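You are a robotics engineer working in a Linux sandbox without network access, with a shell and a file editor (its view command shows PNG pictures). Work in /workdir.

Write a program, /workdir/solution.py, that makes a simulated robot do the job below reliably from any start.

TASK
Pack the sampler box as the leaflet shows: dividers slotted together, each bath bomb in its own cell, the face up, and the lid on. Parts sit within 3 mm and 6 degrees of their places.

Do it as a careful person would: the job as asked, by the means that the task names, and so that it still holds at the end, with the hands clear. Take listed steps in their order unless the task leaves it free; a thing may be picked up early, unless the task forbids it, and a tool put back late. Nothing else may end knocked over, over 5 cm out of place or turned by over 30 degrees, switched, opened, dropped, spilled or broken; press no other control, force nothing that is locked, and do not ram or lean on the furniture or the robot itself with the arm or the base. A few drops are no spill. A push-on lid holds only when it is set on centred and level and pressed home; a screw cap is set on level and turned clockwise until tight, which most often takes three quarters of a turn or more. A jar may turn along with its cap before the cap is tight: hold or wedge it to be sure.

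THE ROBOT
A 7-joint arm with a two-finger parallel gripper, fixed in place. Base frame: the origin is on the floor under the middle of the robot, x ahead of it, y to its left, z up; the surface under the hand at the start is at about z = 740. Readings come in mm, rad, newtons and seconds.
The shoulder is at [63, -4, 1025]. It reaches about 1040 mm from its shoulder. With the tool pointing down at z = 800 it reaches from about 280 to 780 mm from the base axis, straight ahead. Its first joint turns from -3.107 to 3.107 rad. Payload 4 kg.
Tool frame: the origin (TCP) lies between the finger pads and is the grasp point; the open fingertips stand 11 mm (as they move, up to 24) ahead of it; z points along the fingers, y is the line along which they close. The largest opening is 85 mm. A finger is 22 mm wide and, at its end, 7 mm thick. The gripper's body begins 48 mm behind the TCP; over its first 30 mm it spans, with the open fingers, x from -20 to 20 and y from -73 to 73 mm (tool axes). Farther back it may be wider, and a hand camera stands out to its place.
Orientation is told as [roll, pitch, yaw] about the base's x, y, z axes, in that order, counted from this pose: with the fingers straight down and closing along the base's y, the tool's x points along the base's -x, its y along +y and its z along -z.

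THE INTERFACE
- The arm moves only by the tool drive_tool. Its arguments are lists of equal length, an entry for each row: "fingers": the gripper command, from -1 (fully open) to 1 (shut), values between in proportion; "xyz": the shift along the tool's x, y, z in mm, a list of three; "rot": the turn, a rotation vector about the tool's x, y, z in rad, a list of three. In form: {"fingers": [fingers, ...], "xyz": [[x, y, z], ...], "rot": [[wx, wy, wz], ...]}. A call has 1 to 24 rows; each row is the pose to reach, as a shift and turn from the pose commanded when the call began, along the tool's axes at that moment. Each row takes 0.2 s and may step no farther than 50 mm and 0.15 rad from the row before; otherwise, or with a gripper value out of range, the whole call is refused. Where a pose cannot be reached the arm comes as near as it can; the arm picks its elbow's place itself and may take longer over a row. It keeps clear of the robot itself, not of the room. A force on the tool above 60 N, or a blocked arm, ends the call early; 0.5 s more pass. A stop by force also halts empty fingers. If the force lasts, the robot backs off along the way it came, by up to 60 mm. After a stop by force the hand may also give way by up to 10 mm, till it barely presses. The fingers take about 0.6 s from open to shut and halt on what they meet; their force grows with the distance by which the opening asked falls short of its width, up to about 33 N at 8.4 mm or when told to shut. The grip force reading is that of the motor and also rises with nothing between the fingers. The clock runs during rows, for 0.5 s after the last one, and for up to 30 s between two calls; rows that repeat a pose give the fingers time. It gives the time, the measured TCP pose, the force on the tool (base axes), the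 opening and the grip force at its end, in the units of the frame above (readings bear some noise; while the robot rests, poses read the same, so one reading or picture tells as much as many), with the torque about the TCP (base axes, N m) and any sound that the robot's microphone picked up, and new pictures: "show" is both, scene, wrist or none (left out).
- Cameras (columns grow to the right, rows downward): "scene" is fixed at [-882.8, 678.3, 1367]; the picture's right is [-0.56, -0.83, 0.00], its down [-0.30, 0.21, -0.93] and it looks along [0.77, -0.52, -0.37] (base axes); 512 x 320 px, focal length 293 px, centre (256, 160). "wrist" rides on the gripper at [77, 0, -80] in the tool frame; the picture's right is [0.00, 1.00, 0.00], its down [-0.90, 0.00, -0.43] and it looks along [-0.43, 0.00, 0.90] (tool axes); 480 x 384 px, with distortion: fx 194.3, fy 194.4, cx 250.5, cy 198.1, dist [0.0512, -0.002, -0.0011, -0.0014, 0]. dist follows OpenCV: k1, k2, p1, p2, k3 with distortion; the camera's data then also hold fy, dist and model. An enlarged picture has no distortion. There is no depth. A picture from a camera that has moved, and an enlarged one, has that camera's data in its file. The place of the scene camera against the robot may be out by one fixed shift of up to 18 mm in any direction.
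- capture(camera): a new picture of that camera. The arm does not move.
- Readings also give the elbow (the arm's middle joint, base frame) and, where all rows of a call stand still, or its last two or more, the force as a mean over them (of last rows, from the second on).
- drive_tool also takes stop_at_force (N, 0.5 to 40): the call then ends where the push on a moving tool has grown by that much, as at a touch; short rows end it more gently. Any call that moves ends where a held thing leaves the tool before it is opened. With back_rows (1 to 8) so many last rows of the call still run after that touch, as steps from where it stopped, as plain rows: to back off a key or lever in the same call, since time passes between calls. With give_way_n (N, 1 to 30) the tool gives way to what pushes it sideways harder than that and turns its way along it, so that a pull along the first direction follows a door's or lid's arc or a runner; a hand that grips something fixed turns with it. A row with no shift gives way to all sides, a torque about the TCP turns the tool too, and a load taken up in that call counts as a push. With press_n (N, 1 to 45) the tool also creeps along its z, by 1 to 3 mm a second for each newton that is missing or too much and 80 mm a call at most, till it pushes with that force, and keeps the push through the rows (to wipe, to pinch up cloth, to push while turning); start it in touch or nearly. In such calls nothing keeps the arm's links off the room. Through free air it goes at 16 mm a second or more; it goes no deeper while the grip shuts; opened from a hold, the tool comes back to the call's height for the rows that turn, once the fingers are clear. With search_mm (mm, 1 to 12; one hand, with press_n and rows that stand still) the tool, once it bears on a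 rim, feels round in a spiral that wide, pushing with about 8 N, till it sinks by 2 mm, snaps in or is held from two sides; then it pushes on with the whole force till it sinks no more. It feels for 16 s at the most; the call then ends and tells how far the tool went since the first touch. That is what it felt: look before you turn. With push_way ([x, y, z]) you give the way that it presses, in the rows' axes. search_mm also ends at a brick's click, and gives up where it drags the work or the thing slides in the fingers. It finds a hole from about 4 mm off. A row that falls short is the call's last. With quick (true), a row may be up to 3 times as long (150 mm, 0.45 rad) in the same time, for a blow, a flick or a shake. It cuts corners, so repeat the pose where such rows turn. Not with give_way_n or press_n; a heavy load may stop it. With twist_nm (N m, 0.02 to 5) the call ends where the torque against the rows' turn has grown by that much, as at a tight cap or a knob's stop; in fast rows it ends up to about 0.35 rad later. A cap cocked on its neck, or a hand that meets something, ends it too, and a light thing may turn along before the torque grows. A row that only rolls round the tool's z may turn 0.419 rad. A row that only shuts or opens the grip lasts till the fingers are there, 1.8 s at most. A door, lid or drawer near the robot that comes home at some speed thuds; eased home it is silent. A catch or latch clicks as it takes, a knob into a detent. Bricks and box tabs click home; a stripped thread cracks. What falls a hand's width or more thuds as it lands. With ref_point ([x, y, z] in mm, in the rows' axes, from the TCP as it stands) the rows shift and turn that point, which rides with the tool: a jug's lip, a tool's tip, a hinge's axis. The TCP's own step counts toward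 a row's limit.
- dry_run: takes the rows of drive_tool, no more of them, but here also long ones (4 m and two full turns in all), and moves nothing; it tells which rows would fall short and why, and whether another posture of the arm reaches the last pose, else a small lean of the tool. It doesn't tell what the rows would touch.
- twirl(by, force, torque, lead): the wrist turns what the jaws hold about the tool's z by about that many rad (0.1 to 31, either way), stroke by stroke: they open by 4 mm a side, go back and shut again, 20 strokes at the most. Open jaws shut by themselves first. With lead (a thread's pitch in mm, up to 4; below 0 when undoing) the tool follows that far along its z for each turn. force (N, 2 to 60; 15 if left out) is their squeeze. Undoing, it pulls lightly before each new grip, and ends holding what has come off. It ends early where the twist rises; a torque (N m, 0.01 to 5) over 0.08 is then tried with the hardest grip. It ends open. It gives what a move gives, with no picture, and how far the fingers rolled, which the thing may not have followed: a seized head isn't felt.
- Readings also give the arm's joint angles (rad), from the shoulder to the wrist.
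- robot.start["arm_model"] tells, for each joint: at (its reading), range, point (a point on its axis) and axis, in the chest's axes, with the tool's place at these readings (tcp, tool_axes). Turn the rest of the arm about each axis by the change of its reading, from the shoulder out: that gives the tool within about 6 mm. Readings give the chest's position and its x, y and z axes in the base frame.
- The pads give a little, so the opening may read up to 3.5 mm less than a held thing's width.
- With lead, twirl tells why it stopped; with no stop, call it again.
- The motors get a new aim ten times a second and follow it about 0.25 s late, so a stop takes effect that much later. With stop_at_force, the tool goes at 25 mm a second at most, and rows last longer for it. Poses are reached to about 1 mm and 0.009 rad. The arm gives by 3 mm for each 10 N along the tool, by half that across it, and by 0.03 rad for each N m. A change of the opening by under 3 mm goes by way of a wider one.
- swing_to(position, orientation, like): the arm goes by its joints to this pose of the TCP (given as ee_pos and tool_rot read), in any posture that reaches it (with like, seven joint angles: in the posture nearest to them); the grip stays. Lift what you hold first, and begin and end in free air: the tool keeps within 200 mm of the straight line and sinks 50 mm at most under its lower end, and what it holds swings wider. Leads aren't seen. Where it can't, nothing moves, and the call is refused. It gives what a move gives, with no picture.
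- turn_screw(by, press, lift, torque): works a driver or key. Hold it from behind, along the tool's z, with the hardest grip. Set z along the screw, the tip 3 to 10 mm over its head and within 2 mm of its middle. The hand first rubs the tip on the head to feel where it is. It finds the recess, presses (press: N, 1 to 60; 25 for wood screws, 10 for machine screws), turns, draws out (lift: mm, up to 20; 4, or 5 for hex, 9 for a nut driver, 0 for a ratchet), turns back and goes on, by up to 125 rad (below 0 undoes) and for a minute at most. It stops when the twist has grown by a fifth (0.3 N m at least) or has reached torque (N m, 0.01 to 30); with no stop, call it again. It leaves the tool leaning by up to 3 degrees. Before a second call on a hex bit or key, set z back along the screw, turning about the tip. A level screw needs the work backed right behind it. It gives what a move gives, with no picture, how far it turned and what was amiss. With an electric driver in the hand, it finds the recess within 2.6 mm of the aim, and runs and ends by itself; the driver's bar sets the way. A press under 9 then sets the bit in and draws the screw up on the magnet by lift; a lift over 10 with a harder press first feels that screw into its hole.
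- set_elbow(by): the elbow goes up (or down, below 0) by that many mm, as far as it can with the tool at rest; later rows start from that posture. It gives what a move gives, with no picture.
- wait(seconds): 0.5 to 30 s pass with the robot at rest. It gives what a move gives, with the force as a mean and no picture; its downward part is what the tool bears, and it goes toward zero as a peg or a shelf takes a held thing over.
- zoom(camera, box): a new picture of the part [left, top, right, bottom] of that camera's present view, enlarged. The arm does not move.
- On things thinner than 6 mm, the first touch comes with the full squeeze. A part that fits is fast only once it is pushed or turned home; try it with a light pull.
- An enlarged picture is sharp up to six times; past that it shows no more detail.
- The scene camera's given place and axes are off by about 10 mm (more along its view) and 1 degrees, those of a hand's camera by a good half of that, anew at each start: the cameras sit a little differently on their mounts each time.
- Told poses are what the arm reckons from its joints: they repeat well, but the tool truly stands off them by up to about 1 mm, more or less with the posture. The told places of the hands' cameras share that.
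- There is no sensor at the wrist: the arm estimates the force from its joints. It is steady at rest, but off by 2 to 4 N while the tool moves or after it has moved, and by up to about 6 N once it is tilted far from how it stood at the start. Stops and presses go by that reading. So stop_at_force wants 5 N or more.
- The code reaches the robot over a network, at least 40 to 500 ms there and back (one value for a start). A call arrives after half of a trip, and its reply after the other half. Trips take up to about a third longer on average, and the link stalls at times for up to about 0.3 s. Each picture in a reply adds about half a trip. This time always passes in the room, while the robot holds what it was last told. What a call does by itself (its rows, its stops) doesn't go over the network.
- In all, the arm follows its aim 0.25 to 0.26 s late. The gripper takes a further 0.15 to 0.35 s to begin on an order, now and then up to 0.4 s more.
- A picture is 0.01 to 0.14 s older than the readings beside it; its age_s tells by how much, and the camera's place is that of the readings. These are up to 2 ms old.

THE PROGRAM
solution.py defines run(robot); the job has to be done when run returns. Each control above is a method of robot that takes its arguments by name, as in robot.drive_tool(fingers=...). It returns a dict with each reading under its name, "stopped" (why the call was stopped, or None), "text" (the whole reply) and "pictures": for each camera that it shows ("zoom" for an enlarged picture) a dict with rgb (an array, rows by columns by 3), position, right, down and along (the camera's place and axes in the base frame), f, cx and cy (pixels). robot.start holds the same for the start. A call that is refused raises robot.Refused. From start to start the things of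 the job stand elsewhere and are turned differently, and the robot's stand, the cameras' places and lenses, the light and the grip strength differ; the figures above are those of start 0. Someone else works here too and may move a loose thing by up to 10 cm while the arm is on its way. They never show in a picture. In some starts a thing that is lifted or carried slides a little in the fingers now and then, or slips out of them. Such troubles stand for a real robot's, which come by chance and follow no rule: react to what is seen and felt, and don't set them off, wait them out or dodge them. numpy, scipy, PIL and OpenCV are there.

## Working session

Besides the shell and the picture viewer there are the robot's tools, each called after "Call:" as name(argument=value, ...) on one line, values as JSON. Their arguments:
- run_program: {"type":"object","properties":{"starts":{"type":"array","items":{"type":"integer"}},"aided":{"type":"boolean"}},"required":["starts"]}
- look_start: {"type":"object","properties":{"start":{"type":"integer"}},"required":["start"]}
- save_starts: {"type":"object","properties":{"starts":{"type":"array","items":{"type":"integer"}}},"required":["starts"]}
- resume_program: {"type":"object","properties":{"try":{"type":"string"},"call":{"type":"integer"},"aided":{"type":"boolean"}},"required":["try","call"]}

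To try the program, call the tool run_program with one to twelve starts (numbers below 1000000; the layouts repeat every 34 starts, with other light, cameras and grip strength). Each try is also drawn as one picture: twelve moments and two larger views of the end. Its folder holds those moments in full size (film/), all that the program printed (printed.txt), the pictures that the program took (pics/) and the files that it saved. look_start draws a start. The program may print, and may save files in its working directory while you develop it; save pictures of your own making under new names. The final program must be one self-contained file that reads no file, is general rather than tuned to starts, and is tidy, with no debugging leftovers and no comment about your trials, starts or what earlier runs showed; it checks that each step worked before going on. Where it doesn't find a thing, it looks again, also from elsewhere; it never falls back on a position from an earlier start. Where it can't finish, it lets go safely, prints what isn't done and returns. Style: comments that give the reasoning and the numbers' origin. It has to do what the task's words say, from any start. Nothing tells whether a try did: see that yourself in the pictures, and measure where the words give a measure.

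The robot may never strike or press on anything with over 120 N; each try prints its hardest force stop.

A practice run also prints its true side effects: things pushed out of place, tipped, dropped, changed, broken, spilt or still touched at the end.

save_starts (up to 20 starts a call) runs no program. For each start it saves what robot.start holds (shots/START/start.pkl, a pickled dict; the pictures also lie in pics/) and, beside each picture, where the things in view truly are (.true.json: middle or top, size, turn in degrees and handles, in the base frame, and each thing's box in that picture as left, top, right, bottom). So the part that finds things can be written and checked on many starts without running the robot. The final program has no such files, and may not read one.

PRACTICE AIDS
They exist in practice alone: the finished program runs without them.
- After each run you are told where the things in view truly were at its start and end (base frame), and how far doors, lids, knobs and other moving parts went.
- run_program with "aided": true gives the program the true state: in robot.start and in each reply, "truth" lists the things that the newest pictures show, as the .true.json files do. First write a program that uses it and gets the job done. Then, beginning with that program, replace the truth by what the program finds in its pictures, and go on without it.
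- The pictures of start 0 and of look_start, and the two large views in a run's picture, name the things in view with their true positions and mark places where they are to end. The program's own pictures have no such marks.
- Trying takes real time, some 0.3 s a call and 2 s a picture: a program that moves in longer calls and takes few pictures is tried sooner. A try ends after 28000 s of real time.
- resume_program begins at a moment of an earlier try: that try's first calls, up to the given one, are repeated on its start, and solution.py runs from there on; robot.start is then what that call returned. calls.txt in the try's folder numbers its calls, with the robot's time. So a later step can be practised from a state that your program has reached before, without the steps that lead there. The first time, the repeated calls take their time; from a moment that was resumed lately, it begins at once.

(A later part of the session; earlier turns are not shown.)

Call:
resume_program(try="029_start0", call=284, aided=false)

```text
start 0: the program ran to its end; ended at 1009 s after 283 calls; force stops 0; side effects: none; picture: runs/032_start0/film.png
truly, at the start (base frame, mm): sampler box middle [495.0, 247.0, 763.0], turned -1.0 degrees; card divider middle [584.0, -64.0, 758.0], turned -46.0 degrees; card divider middle [608.0, -41.0, 758.0], turned -46.0 degrees; card divider middle [632.0, -18.0, 758.0], turned -46.0 degrees; card divider middle [655.0, 5.0, 758.0], turned -46.0 degrees; mini bath bomb middle [107.0, 500.0, 758.0], turned -79.0 degrees; mini bath bomb middle [237.0, 346.0, 762.0], turned -17.0 degrees; mini bath bomb middle [359.0, 479.0, 762.0], turned 35.0 degrees; mini bath bomb middle [368.0, 124.0, 758.0], turned 49.0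 degrees; mini face bath bomb middle [378.0, 657.0, 751.0], turned -132.0 degrees; mini bath bomb middle [122.0, 312.0, 758.0], turned -73.0 degrees; mini bath bomb middle [322.0, 175.0, 758.0], turned -37.0 degrees; mini bath bomb middle [279.0, 287.0, 762.0], turned -164.0 degrees; mini bath bomb middle [148.0, 409.0, 762.0], turned 75.0 degrees; sampler lid middle [744.0, 90.0, 765.0], turned -46.0 degrees; bath bomb pan middle [296.0, 416.0, 745.0], turned -45.0 degrees
truly, at the end (base frame, mm): sampler box middle [493.0, 259.0, 763.0], turned -4.0 degrees; card divider middle [494.0, 287.0, 758.0], turned -3.0 degrees; card divider middle [492.0, 231.0, 758.0], turned -4.0 degrees; card divider middle [465.0, 260.0, 758.0], turned 88.0 degrees; card divider middle [521.0, 257.0, 758.0], turned 88.0 degrees; mini bath bomb middle [441.0, 317.0, 762.0], turned -122.0 degrees; mini bath bomb middle [495.0, 316.0, 762.0], turned -1.0 degrees; mini bath bomb middle [554.0, 312.0, 762.0], turned 19.0 degrees; mini bath bomb middle [437.0, 262.0, 762.0], turned 35.0 degrees; mini face bath bomb middle [491.0, 259.0, 755.0], turned -65.0 degrees; mini bath bomb middle [550.0, 257.0, 762.0], turned -161.0 degrees; mini bath bomb middle [322.0, 175.0, 758.0], turned -37.0 degrees; mini bath bomb middle [279.0, 287.0, 762.0], turned -164.0 degrees; mini bath bomb middle [148.0, 409.0, 762.0], turned 75.0 degrees; sampler lid middle [744.0, 89.0, 765.0], turned -46.0 degrees; bath bomb pan middle [296.0, 416.0, 745.0], turned -45.0 degrees
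 1.00
d3.0 p0 t1.0 gap 25 h47 p-0 r0 sh 0.0 want [-1.1  0.2  5.4] miss [-1.8  1.4 -3.4] at [-3.9  2.7] 1.00
d5.0 p0 t1.0 gap 21 h34 p-0 r0 sh 0.0 want [ 3.9 -2.7 -4.6] miss [0.7 0.5 2.6] at [0.7 0.5] 1.00
d1.0 p5 t1.0 gap 25 h47 p-0 r0 sh 0.0 want [-0.6 -3.   5.4] miss [-1.3  0.3 -0.4] at [-1.3 -2.2] 1.00
d3.0 p5 t1.0 gap 25 h52 p-0 r0 sh 0.0 want [ 1.3  2.2 -7.6] miss [-2.   2.6  5.6] at [-2.   2.6] 1.00
d1.0 p0 t1.0 gap 25 h35 p-0 r0 sh 0.0 want [ 2.  -2.6 -5.6] miss [-1.2  1.5  4.6] at [-1.2  1.5] 1.00
d3.0 p0 t1.0 gap 25 h49 p-0 r0 sh 0.0 want [ 1.2 -1.5 -4.6] miss [-1.3  2.2  2.5] at [-1.3  2.2] 1.00
d5.0 p0 t1.0 gap 25 h47 p-0 r0 sh 0.0 want [ 1.3 -2.2 -2.5] miss [-1.7  0.5  1.6] at [-1.7  0.5] 1.00
d1.0 p5 t1.0 gap 25 h46 p-0 r0 sh 0.0 want [-0.7  0.3  6.4] miss [-0.6  1.5 -4.4] at [-3.   2.2] 1.00
d3.0 p5 t1.0 gap 21 h33 p-0 r0 sh 0.0 want [ 3.  -2.2 -3.6] miss [-0.   1.   2.6] at [-0.  1.] 1.00
d1.0 p0 t1.0 gap 25 h47 p-0 r0 sh 0.0 want [  0.8   1.4 -10.6] miss [-0.9  1.6  5.5] at [-0.2  4. ] 1.00
d3.0 p0 t1.0 gap 25 h42 p-0 r0 sh 0.0 want [ 0.2 -4.   2.5] miss [-1.9  0.2 -1.5] at [-1.9  0.2] 1.00
d5.0 p0 t1.0 gap 25 h43 p-0 r0 sh 0.0 want [ 1.9 -2.7 -6.5] miss [-2.4  1.2  5.6] at [-2.4 -1.3] 1.00
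  box moved [-1.5  0.5] -0.0
d1.0 p5 t1.0 gap 25 h57 p-0 r0 sh 0.0 want [2.4 1.3 2.4] miss [-0.3  0.3 -2.4] at [-0.3  0.3] 1.00
d3.0 p5 t1.0 gap 25 h42 p-0 r0 sh 0.0 want [ 2.8 -0.6 -5.6] miss [-1.6  1.5  4.6] at [0.8 1.2] 1.00
d1.0 p0 t1.0 gap 25 h41 p-0 r0 sh 0.0 want [ 1.6 -1.8 -4.6] miss [0.  0.6 1.6] at [2.5 0. ] 1.00
d3.0 p0 t1.0 gap 25 h53 p-0 r0 sh 0.0 want [-2.5 -0.   6.4] miss [ 0.1  1.4 -4.4] at [0.1 1.4] 1.00
d5.0 p0 t1.0 gap 25 h40 p-0 r0 sh 0.0 want [-0.1 -1.4  4.4] miss [-2.7  0.2 -2.4] at [-2.7  0.2] 1.00
d1.0 p5 t1.0 gap 25 h42 p-0 r0 sh 0.1 want [ 2.7 -0.2  2.4] miss [-0.2  0.5 -0.4] at [-0.2  0.5] 1.00
d3.0 p5 t1.0 gap 25 h44 p-0 r0 sh 0.0 want [ 2.7 -0.9  8.4] miss [-1.4  2.  -6.4] at [1.  1.5] 1.00
d1.0 p0 t1.0 gap 25 h46 p-0 r0 sh 0.0 want [-3.5 -1.8 -9.6] miss [0.3 0.7 4.6] at [-2.2  0.5] 1.00
d3.0 p0 t1.0 gap 25 h41 p-0 r0 sh 0.0 want [ 2.2 -0.5  3.4] miss [ 0.   1.4 -1.4] at [0.  1.4] 1.00
d5.0 p0 t1.0 gap 25 h43 p-0 r0 sh 0.0 want [ 0.4 -3.9 -6.6] miss [-3.1  0.9  3.7] at [-2.7 -1.6] 1.00
d1.0 p5 t1.0 gap 25 h55 p-0 r0 sh 0.0 want [2.7 1.6 4.3] miss [-0.6  1.9 -3.3] at [-0.6  1.9] 1.00
d3.0 p5 t1.0 gap 25 h41 p-0 r0 sh 0.0 want [ 0.6 -1.9  3.3] miss [-0.5  2.  -1.3] at [-0.5  2. ] 1.00
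calls 567 pictures 347 clock 1008.4 cpu 19
```

```bash
cd /workdir; wc -l src/*.py; cat src/e_pack.py
```

```text
  388 src/a_shapes.py
  262 src/b_vision.py
  256 src/c_arm.py
  254 src/d_job.py
  469 src/e_pack.py
 1629 total


class Packer(Scout):
    """Moves the parts.  A spot is a part as it is to lie, posed in the box."""

    def __init__(self, robot):
        super().__init__(robot)
        self.troubles = (Mishap, robot.Refused)
        self.vacated = []    # parts as they stood when they were taken: places known to bear them
        self.held_gap = 0.0  # the opening when the held part was last measured
        self.tries, self.detours, self.nudges = Counter(), Counter(), Counter()  # by spot
        self.errors = {}     # by spot, as last seen; 1 is what is allowed

    # ------------------------------------------------------------ choosing a grip

    def rate_takes(self, thing, hands):
        """Hand poses for taking a part, fitted into its cell if it lies in one, and their costs."""
        its_kind, cell = thing.kind, self.cell_of(thing.pose)
        if its_kind.drops is None or cell is None:
            space = self.space(its_kind.opening, thing)
            return hands, space.cost(hands, (-35 * hands[:, :3, 2], its_kind.lift * UP))
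        # Fingers that come down beside their aim shove the bath bomb over, or take it off centre.
        shifts, play = into_cell(inv(self.box.pose) @ hands, cell, its_kind.width + 2.8, np.arange(0, 2.1, 0.5), 0)
        shifts = shifts @ self.box.pose[:3, :3].T
        aside = abs(shifts @ hands[:, :3, :3])
        cost = np.where((play > -0.3) & (aside[..., :2] < 7).all(2), aside @ [0.3, 1, 2], np.inf)
        hands = shifted(hands, shifts[np.arange(len(hands)), cost.argmin(1)])
        return hands, cost.min(1) + self.space(its_kind.width, thing).cost(hands, (25 * UP, 50 * UP))

    def rate_puts(self, spot, hands, without=None):
        """Hand poses for putting a part in its spot, fitted into its cell if it has one, and their costs."""
        its_kind, extra = spot.kind, 0
        if its_kind.drops is not None:
            cell = np.round(spot.place[:2] / CELL)
            shifts, play = into_cell(inv(self.box.pose) @ hands, cell, its_kind.release, its_kind.drops, 1.2)
            # The scatter of a landing grows with the fall; a shift is an error from the outset.
            cost = (0.6 * (shifts[..., 2] - its_kind.drops[0]) + 2 * (shifts[..., :2] ** 2).sum(2)
                    + np.where(play > 0.5, 4 / np.maximum(play, 0.5), np.inf))
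            hands = shifted(hands, shifts[np.arange(len(hands)), cost.argmin(1)] @ self.box.pose[:3, :3].T)
            extra = cost.min(1)
        return hands, extra + self.space(its_kind.release, without).cost(hands, (25 * UP, 50 * UP))

    def as_taken(self, thing):
        """The pose from which the hand brings a part upright.

        It undoes a roll by 62 degrees at a time, the angle between a ball's resting
        places, and only where it has room to lean: not in a cell.
        """
        if not thing.roll.any() or self.cell_of(thing.pose) is not None:
            return thing.pose
        return thing.pose @ rolling(unit(thing.roll) * min(norm(thing.roll), rad(62)))

    def plan(self, thing, spot, picture=None):
        """The best grip on a part: the hand's pose (None if there is none), and whether it serves at the spot."""
        its_kind, best = thing.kind, (np.inf, None, False)
        turning = misfit(its_kind, its_kind.headings - its_kind.headings[:, None])
        may_rest = its_kind in ROUND.values() and not thing.handy and self.resting_places(its_kind)
        for lean in sorted(its_kind.leans, key=norm):
            if 6 * norm(lean) > best[0]:
                break
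            hands = grips(its_kind, lean)
            takes, cost = self.rate_takes(thing, self.as_taken(thing) @ hands)
            cost += 6 * np.maximum(norm(lean), np.arccos(-takes[:, 2, 2].clip(-1, 1)))
            if picture and its_kind is FACE:
                cost += self.clutter(picture, takes)
            if thing.roll.any():
                direct = np.full(len(hands), np.inf)
                detour = self.space(its_kind.opening, thing).cost(thing.pose @ hands, [35 * UP]).min()
            else:
                direct = (self.rate_puts(spot, self.box.pose @ spot.pose @ hands, thing)[1] + turning).min(1)
                detour = DETOUR if may_rest else np.inf
            cost += np.minimum(direct, detour)
            if cost.min() < best[0]:
                best = cost.min(), takes[cost.argmin()], direct[cost.argmin()] < detour
        return best[1:]

    def clutter(self, picture, takes):
        """Cost of edges under the fingertips: the face is held below the height of a pan's rim."""
        feet = grid([-11, -5, 0, 5, 11], [25, 28, 31, 34, 37], [tip_ahead(FACE.width)])
        feet = np.array([[apply(take, feet * [1, side, 1]) for side in (1, -1)] for take in takes])
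        light = np.nan_to_num(picture.read('light', feet), nan=1.0)
        return 15 * np.ptp(light, axis=2).max(1)

    def hands_at(self, pose):
        """The hand's poses with the held part at a pose, turned every way; and what each turn costs."""
        turns = self.held.kind.headings
        hands = np.array([pose @ upright((0, 0, 0), turn) @ inv(self.held.pose) for turn in turns])
        return hands, misfit(self.held.kind, turns)

    def aim(self, spot):
        """The best pose of the hand for letting the held part go at its spot."""
        hands, turning = self.hands_at(self.box.pose @ spot.pose)
        hands, cost = self.rate_puts(spot, hands)
        if np.min(cost + turning) == np.inf:
            raise Mishap('as it is held, the hand finds no room at its place')
        return hands[np.argmin(cost + turning)]

    def resting_places(self, its_kind):
        """Where such a part can be set down: where one like it stood, and nothing stands now."""
        return [old for old in self.vacated if old.kind.hold == its_kind.hold
                and all(norm(old.place - thing.place) > 30 for thing in self.loose)]

    # ------------------------------------------------------------ taking a part

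    def examine(self, thing, spot):
        """Measures a loose part from near by; gives the picture, or None if the part is not there."""
        its_kind, thing.roll = thing.kind, np.zeros(3)
        self.go_and_see(thing.place + 18 * UP, 170 + 0.5 * abs(its_kind.hull).max(), self.plan(thing, spot)[0])
        picture = self.arm.look(thing.bounds(22))
        if thing in self.notice([picture], its_kind, thing.place, 24, 2):
            thing.pose, share = fit([picture], its_kind, thing.pose, standing(its_kind))
            if share > 0.5:
                self.find_turn(thing, spot, picture, doubtful=self.tries[spot] > 1)
                return picture
        self.loose.remove(thing)
        self.search(its_kind, thing.place)
        return None

    def find_turn(self, thing, spot, picture, doubtful=False):
        """Adds what a bath bomb's outline does not tell: how it is turned."""
        if thing.kind is FACE:
            pose = turn_face(picture, thing.pose)
            if pose is None:
                raise Mishap('its face does not show')
            thing.pose = pose
        elif thing.kind in ROUND.values():
            thing.pose = upright(thing.place, yaw_of(self.box.pose))  # so that grips line up with the cells
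            if self.detours[spot] < 6:
                self.find_roll(thing, doubtful)

    def find(self, spot):
        """A loose part for a spot, and a near picture of it."""
        for surveyed in (False, True):
            for _ in range(4):
                things = [thing for thing in self.loose if thing.kind is spot.kind]
                if not things:
                    break
                thing = min(things, key=self.trouble)
                picture = self.examine(thing, spot)
                if picture:
                    return thing, picture
            if not surveyed:
                self.look_all_over()
        raise Mishap('it was not found')

    def pick(self, thing, spot, picture):
        """Takes a part and lifts it; tells whether the grip serves at the spot."""
        arm, its_kind = self.arm, thing.kind
        take, direct = self.plan(thing, spot, picture)
        if take is None:
            thing.score = 0  # another of its kind, if there is one, is tried next
            raise Mishap('the hand finds no room for it')
        in_box = self.cell_of(thing.pose) is not None
        in_cell = in_box and its_kind.drops is not None
        back = UP if in_cell else -take[:3, 2]
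        opening = arm.asked = its_kind.width + 2.8 if in_cell else its_kind.opening
        self.travel(shifted(take, 35 * back))
        # A last look: it shows that the part is still there, and its height by parallax.
        second = arm.look(thing.bounds(10))
        pose, share = fit([picture, second], thing.shape, thing.pose, standing(its_kind), (4, 2.5, 1.5, 1.5))
        if share < (0.55 if its_kind in ROUND.values() and self.tries[spot] == 1 else 0.3):
            raise Mishap('it does not lie as it was seen')
        if not in_cell:
            # What need not go into a cell is taken by its middle, for a surer hold.
            take = pose @ inv(thing.pose) @ take @ frame(0 * UP if direct else 4 * UP)
        thing.pose = pose
        arm.move(shifted(take, 25 * back), take, step=5, touch=TOUCH)
        if apart(arm.pose, take)[0] > 2.5:
            raise Bump('the fingers met something on the way to it')
        arm.grip(its_kind.squeeze)
        if its_kind in ROUND.values() and arm.holding and arm.gap < its_kind.width - 1 and not in_cell:
            # Held where it is this narrow, it is squeezed out of the fingers.
            lower = min((its_kind.width - arm.gap) / TAPER, 3)
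            arm.grip(opening)
            arm.move(take @ frame(lower * UP), step=2)
            arm.grip(its_kind.squeeze)
        if not arm.holding or abs(arm.gap - its_kind.width) > 6:
            arm.grip(opening)
            raise Mishap('the fingers missed it')
        self.loose.remove(thing)
        self.vacated += [] if in_box else [thing]
        self.held, self.held_gap = Thing(its_kind, inv(arm.pose) @ self.as_taken(thing)), arm.gap
        self.held.pose[1, 3] -= apply(self.held.pose, its_kind.hold[0] * UP)[1]  # the fingers centre it
        self.way_back = None
        arm.move(shifted(arm.pose, (its_kind.entry if in_box else its_kind.lift) * UP), step=8)
        return direct

    def measure_held(self, picture):
        """Finds how the part sits in the fingers: it may have slid along the pads."""
        held, hand = self.held, self.arm.pose
        if held.kind in ROUND.values():
            # The camera looks at it aslant and mixes up x and z.  The opening does not.
            held.pose[2, 3] += (self.held_gap - self.arm.gap) / TAPER
            self.held_gap = self.arm.gap
        pose, share = fit([picture], held.kind, hand @ held.pose, held.kind.play, axes=hand[:3, :3])
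        if share < 0.3:
            raise Mishap('it is not seen in the fingers')
        held.pose = inv(hand) @ pose

    # ------------------------------------------------------------ putting it down

    def let_go(self, pose, *openings):
        """Opens the fingers and lifts them off; gives the part, which is taken to come to rest at the pose."""
        thing, self.held = Thing(self.held.kind, pose), None
        self.loose.append(thing)
        for opening in openings:
            self.arm.grip(opening)
        self.arm.move(shifted(self.arm.pose, 35 * UP), step=8)
        return thing

    def set_aside(self):
        """Sets the held part down where the hand can come at it upright."""
        its_kind, options = self.held.kind, []
        space = self.space(its_kind.opening)
        for old in self.resting_places(its_kind):
            hands, turning = self.hands_at(old.pose)
            again = space.cost(old.pose @ grips(its_kind, np.zeros(2)), [35 * UP]).min()
            # Where a ball had rolled to, it may have leant on something.
            cost = space.cost(hands, [35 * UP]) + turning + min(again, 100) + 5 * old.roll.any()
            options.append((cost.min(), hands[cost.argmin()]))
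        cost, goal = min(options, key=lambda option: option[0], default=(np.inf, None))
        if cost == np.inf:
            raise Mishap('no place was found to set it down')
        self.travel(shifted(goal, (its_kind.lift + 10) * UP))
        self.arm.move(shifted(goal, (1.5 if its_kind in ROUND.values() else -1) * UP), step=4, touch=TOUCH)
        if self.arm.pose[2, 3] - goal[2, 3] > 6:
            raise Bump('something is in the way where it was to be set down')
        self.let_go(goal @ self.held.pose, its_kind.opening).handy = True

    def level(self):
        """A divider that met something has pivoted in the fingers: stands it across a corner of the rim."""
        corners = [self.hands_at(self.box.pose @ upright((0, 0, 0), turn) @ upright((40, 40, RIM), -np.pi / 4))[0]
                   for turn in every(90)]
        hands = np.vstack(corners)
        goal = hands[self.space(self.arm.gap).cost(hands, [25 * UP]).argmin()]
        self.travel(shifted(goal, 25 * UP))
        self.arm.move(shifted(goal, -8 * UP), step=2, touch=2.5 * TOUCH)
        self.held.pose = inv(shifted(goal, (self.arm.pose[2, 3] - goal[2, 3]) * UP)) @ goal @ self.held.pose
        self.arm.move(self.way_back, step=8)

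    def put(self, spot):
        """Brings the held part to its spot and lets it go; gives it."""
        arm, its_kind = self.arm, spot.kind
        # A teal divider is measured over the box's middle, where its end is clear of the teal guides.
        aside = self.box.pose[:3, :3] @ (spot.place * [0, -1, 0]) * (its_kind is TEAL)
        self.travel(shifted(self.aim(spot), aside + (its_kind.entry + 16) * UP))
        picture = arm.look()
        self.measure_held(picture)
        if its_kind is not LID and not self.measure_box(picture):
            self.look_in_box()
            raise Mishap('the box had been moved')
        goal = self.aim(spot)
        path = [shifted(goal, height * UP) for height in (its_kind.entry, 7.5)]
        if its_kind in ROUND.values():
            # The fingers' spines pass the rim with 1.5 more to spare.
            inward = self.box.pose[:3, :3] @ (spot.place * [-1.5, -1.5, 0] / CELL)
            path = [shifted(pose, inward) for pose in path] + path[1:]
        if apart(arm.pose, goal)[1] > 0.2:  # as it now sits in the fingers, another heading is better
            self.travel(path[0])
        arm.move(path[0], step=10)
        self.way_back = path[0]
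        # What rests on something is pushed 3 further, which the arm's give turns into 10 N at most.
        arm.move(*path[1:], shifted(goal, (-3 if its_kind.drops is None else 0) * UP), step=3, touch=TOUCH)
        if arm.pose[2, 3] - goal[2, 3] > 4:
            raise Mishap('it does not go in')
        if its_kind is LID and not arm.move(shifted(goal, -14 * UP), step=1.5, touch=1.5 * TOUCH):
            raise Mishap('the box was not felt under it')
        # Open wide enough to drop a ball, the fingers may jam in its cell and would lift the box.
        openings = (arm.gap + 4, arm.gap + 0.8) if its_kind in ROUND.values() else (its_kind.release,)
        return self.let_go(self.box.pose @ spot.pose, *openings)

    def press(self, spot):
        """Presses a divider home with shut fingers; tells how high it stands above its place."""
        arm = self.arm
        goal = arm.pose
        top = apply(self.box.pose @ spot.pose, DIVIDER * UP)
        goal[:3, 3] = top - tip_ahead(0) * goal[:3, 2] + 11 * abs(goal[2, 0]) * UP
        arm.grip(0)
        arm.move(shifted(goal, 6 * UP), shifted(goal, -4 * UP), step=2, touch=TOUCH)
        height = arm.pose[2, 3] - goal[2, 3]
        arm.move(shifted(arm.pose, 20 * UP), step=10)
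        return height

    def plan_nudge(self, thing, way):
        """The opening, and the hand's pose on top of a bath bomb, for dragging it that way in its cell."""
        its_kind, cell, options = thing.kind, self.cell_of(thing.pose), []
        height, radius = its_kind.dome
        for opening in radius * np.array([0.8, 0.95, 1.1, 1.3, 1.5]):
            hold = height, np.sqrt(radius ** 2 - opening ** 2 / 4)
            hands = thing.pose @ np.vstack([grips(its_kind, lean, hold) for lean in its_kind.leans if norm(lean) < 0.5])
            # The rear fingertip pushes best about 32 degrees down from the top.
            angle = np.arcsin(opening / 2 / radius) + hands[:, :3, 2] @ unit(way)
            # Across the line between the fingertips a ball only rocks, so that line has to point the way.
            cost = (8 * abs(angle - rad(32)) + 2 * abs(hands[:, :3, 0] @ way) * (its_kind is not FACE)
                    + 8 * np.arccos(-hands[:, 2, 2].clip(-1, 1)))
            for ends in (shifted(hands, way), hands):
                shifts, play = into_cell(inv(self.box.pose) @ ends, cell, opening, np.zeros(1), 3)
                cost += np.where(play[:, 0] > 0, 2 * norm(shifts[:, 0], axis=1), np.inf)
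            starts = shifted(hands, shifts[:, 0] @ self.box.pose[:3, :3].T)
            cost += self.space(opening, thing).cost(starts, [25 * UP])
            options.append((cost.min(), opening, hands[cost.argmin()], starts[cost.argmin()]))
        cost, opening, hand, start = min(options, key=lambda option: option[0])
        if cost == np.inf:
            raise Mishap('the hand finds no room to nudge it')
        return opening, hand, start

    def nudge(self, thing, spot):
        """Sets both fingertips on top of a bath bomb in its cell, and drags it toward its place."""
        arm, place = self.arm, self.box.pose @ spot.pose
        way = (place[:3, 3] - thing.place) * [1, 1, 0]
        way = unit(way) * min(norm(way) + 0.4, 6)  # it lags a little; far off, the hand leans and has less room
        turn = np.clip(wrap(yaw_of(place) - yaw_of(thing.pose), spot.kind.symmetry), -0.4, 0.4)
        arm.asked, hand, start = self.plan_nudge(thing, way)
        self.travel(shifted(start, 25 * UP))
        arm.move(shifted(start, 5 * UP), shifted(start, -6 * UP), step=2, touch=6)
        goal = upright(thing.place + way, yaw_of(thing.pose) + TURN * turn) @ inv(thing.pose) @ hand
        goal[2, 3] = arm.pose[2, 3] - DEEP
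        if PINCH: arm.grip(arm.asked - PINCH)
        arm.drive(inv(arm.pose) @ np.array([shifted(arm.pose, -DEEP * UP)] * 2))
        goal[2, 3] = arm.pose[2, 3]
        arm.drag(goal)
        arm.drive(inv(arm.pose) @ np.array([shifted(arm.pose, rise * UP) for rise in (4, 10, 25, 25)]))

    # ------------------------------------------------------------ checking and trying again

    def locate(self, spot, picture):
        """The pose of the part at a spot, or None if it is not there."""
        its_kind = spot.kind
        doubt = (LOOSE if its_kind is LID else (5, 5, 0.3, FIXED, FIXED, FIXED) if its_kind.drops is not None
                 else (0.5, 5, 1.5, FIXED, FIXED, 0.05))
        pose, share = fit([picture], its_kind, self.box.pose @ spot.pose, doubt, (8, 6, 4, 2.5, 1.5))
        return pose if share > 0.4 else None

    def error(self, spot, pose):
        """How far a part is off its spot, as a share of the 3 mm and 6 degrees that are allowed."""
        off = inv(self.box.pose @ spot.pose) @ pose
        if spot.kind is LID:
            # Level and this low, it can only be around the box, which it may have shoved a little.
            return 0 if abs(off[2, 3]) < 3 and tilt_of(off) < rad(2.5) and norm(off[:2, 3]) < 10 else np.inf
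        return max(norm(off[:2, 3]) / 3, abs(wrap(yaw_of(off), np.pi)) / rad(6))

    def check(self, thing, spot):
        """Books a part as packed once it is seen to lie well; a bath bomb is nudged till it does."""
        for nudges in range(NUDGES + 1):
            if spot.kind is LID:
                self.go_and_see(self.box.place + 50 * UP, 230)
            picture = self.arm.look(self.box.bounds(18)) if spot.kind is LID else self.look_in_box()
            if spot.kind.drops is not None:
                picture = self.arm.look(Thing(spot.kind, self.box.pose @ spot.pose).bounds(12))
            pose = self.locate(spot, picture)
            if pose is None:
                raise Mishap('it is not in its place')
            thing.pose = pose
            self.find_turn(thing, spot, picture)
            if thing.roll.any():
                raise Mishap('it has rolled over')
            # The pictures are good to 0.15 of what is allowed.  The more nudges fail, the less is asked.
            self.errors[spot] = self.error(spot, thing.pose)
            if self.errors[spot] < (0.85 if spot.kind.drops is None else 0.6 + 0.03 * self.nudges[spot]):
                self.loose.remove(thing)
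                self.packed.append(spot)
                return
            if spot.kind.drops is None or nudges == NUDGES:
                raise Mishap('it lies off its place')
            self.nudges[spot] += 1
            self.nudge(thing, spot)

    def look_over_contents(self):
        """Before the lid hides them: tells whether the bath bombs still lie well, and books the others as loose."""
        picture, count = self.look_in_box(), len(self.packed)
        for spot in [spot for spot in self.packed if spot.kind.drops is not None]:
            pose = self.locate(spot, picture)
            if pose is not None and spot.kind is FACE:
                pose = turn_face(picture, pose)
            if pose is None or self.error(spot, pose) > max(0.8, self.errors[spot] + 0.15):
                self.packed.remove(spot)
                self.loose.append(Thing(spot.kind, self.box.pose @ spot.pose))
        return len(self.packed) == count

    def pack(self, spot):
        """One try at one part."""
        self.tries[spot] += 1
        if spot.kind is LID and self.tries[spot] <= 3 and not self.held and not self.look_over_contents():
            return
        while not self.held:
            thing, picture = self.find(spot)
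            in_its_cell = (spot.kind.drops is not None and not thing.roll.any()
                           and apart(thing.pose, self.box.pose @ spot.pose)[0] < 12)
            if in_its_cell and self.tries[spot] % 3:  # every third try takes it out instead
                return self.check(thing, spot)
            if not self.pick(thing, spot, picture):
                self.detours[spot] += 1
                self.set_aside()
        thing = self.put(spot)
        if spot.kind in (TEAL, GOLD) and self.press(spot) > 2.5:
            raise Mishap('it stands too high')
        self.check(thing, spot)

    def recover(self, trouble, tries):
        """Gets the hand clear after a mishap, and finds out anew what may have been wrong."""
        arm, lost = self.arm, None
        if self.held and not arm.holding:
            lost, self.held = Thing(self.held.kind, arm.pose @ self.held.pose), None
        if self.way_back is not None:
            arm.move(self.way_back, step=10)
        if lost:
            self.search(lost.kind, lost.place)
        elif self.held and self.held.kind in (TEAL, GOLD):
            self.level()
        elif self.held and (self.held.kind is LID or tries % 2 == 0):
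            self.set_aside()
            self.look_in_box()
        elif not self.held and self.tries and (isinstance(trouble, Bump) or tries % 3 == 0):
            self.look_all_over()

    def attempt(self, name, action, *arguments):
        """Does something till it works; tells whether it did."""
        for tries in range(1, TRIES + 1):
            try:
                action(*arguments)
                return True
            except self.troubles as trouble:
                print(f'{name}: {trouble}')
                try:
                    self.recover(trouble, tries)
                except self.troubles as further:
                    print(f'{name}: {further}')
        return False

    def next_spot(self):
        """Of the first step that is not done, the part that is the least trouble to get."""
        def trouble(spot):
            return min((self.trouble(thing) for thing in self.loose if thing.kind is spot.kind), default=1e4)

        for step in STEPS:
            spots = [spot for spot in step if spot not in self.packed]
            if spots:
                return min(spots, key=trouble)
        return None

    def lay_down(self):
        """Lowers the held part till something bears it, and lets it go."""
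        arm = self.arm
        arm.move(shifted(arm.pose, (self.table - arm.pose[2, 3]) * UP), step=5, touch=TOUCH)
        self.let_go(arm.pose @ self.held.pose, self.held.kind.release)

    def finish(self):
        while self.next_spot():
            spot = self.next_spot()
            if not self.attempt(spot.kind.name, self.pack, spot):
                break
        for put_down in (self.set_aside, self.lay_down):
            try:
                if self.held:
                    put_down()
            except self.troubles as trouble:
                print(f'letting go: {trouble}')
        missing = [spot.kind.name for step in STEPS for spot in step if spot not in self.packed]
        missing += [f'{spot.kind.name} (lies off its place)' for spot in self.packed if self.errors[spot] > 1]
        missing += [f'{spot.kind.name} (may lie on its side)' for spot in self.packed if self.detours[spot] >= 6]
        print('Not done: ' + ', '.join(missing) if missing else 'The box is packed.')


def run(robot):
    packer = Packer(robot)
    if packer.attempt('getting the bearings', packer.get_bearings):
        packer.finish()
    else:
        print('Not done: nothing is packed.')
```

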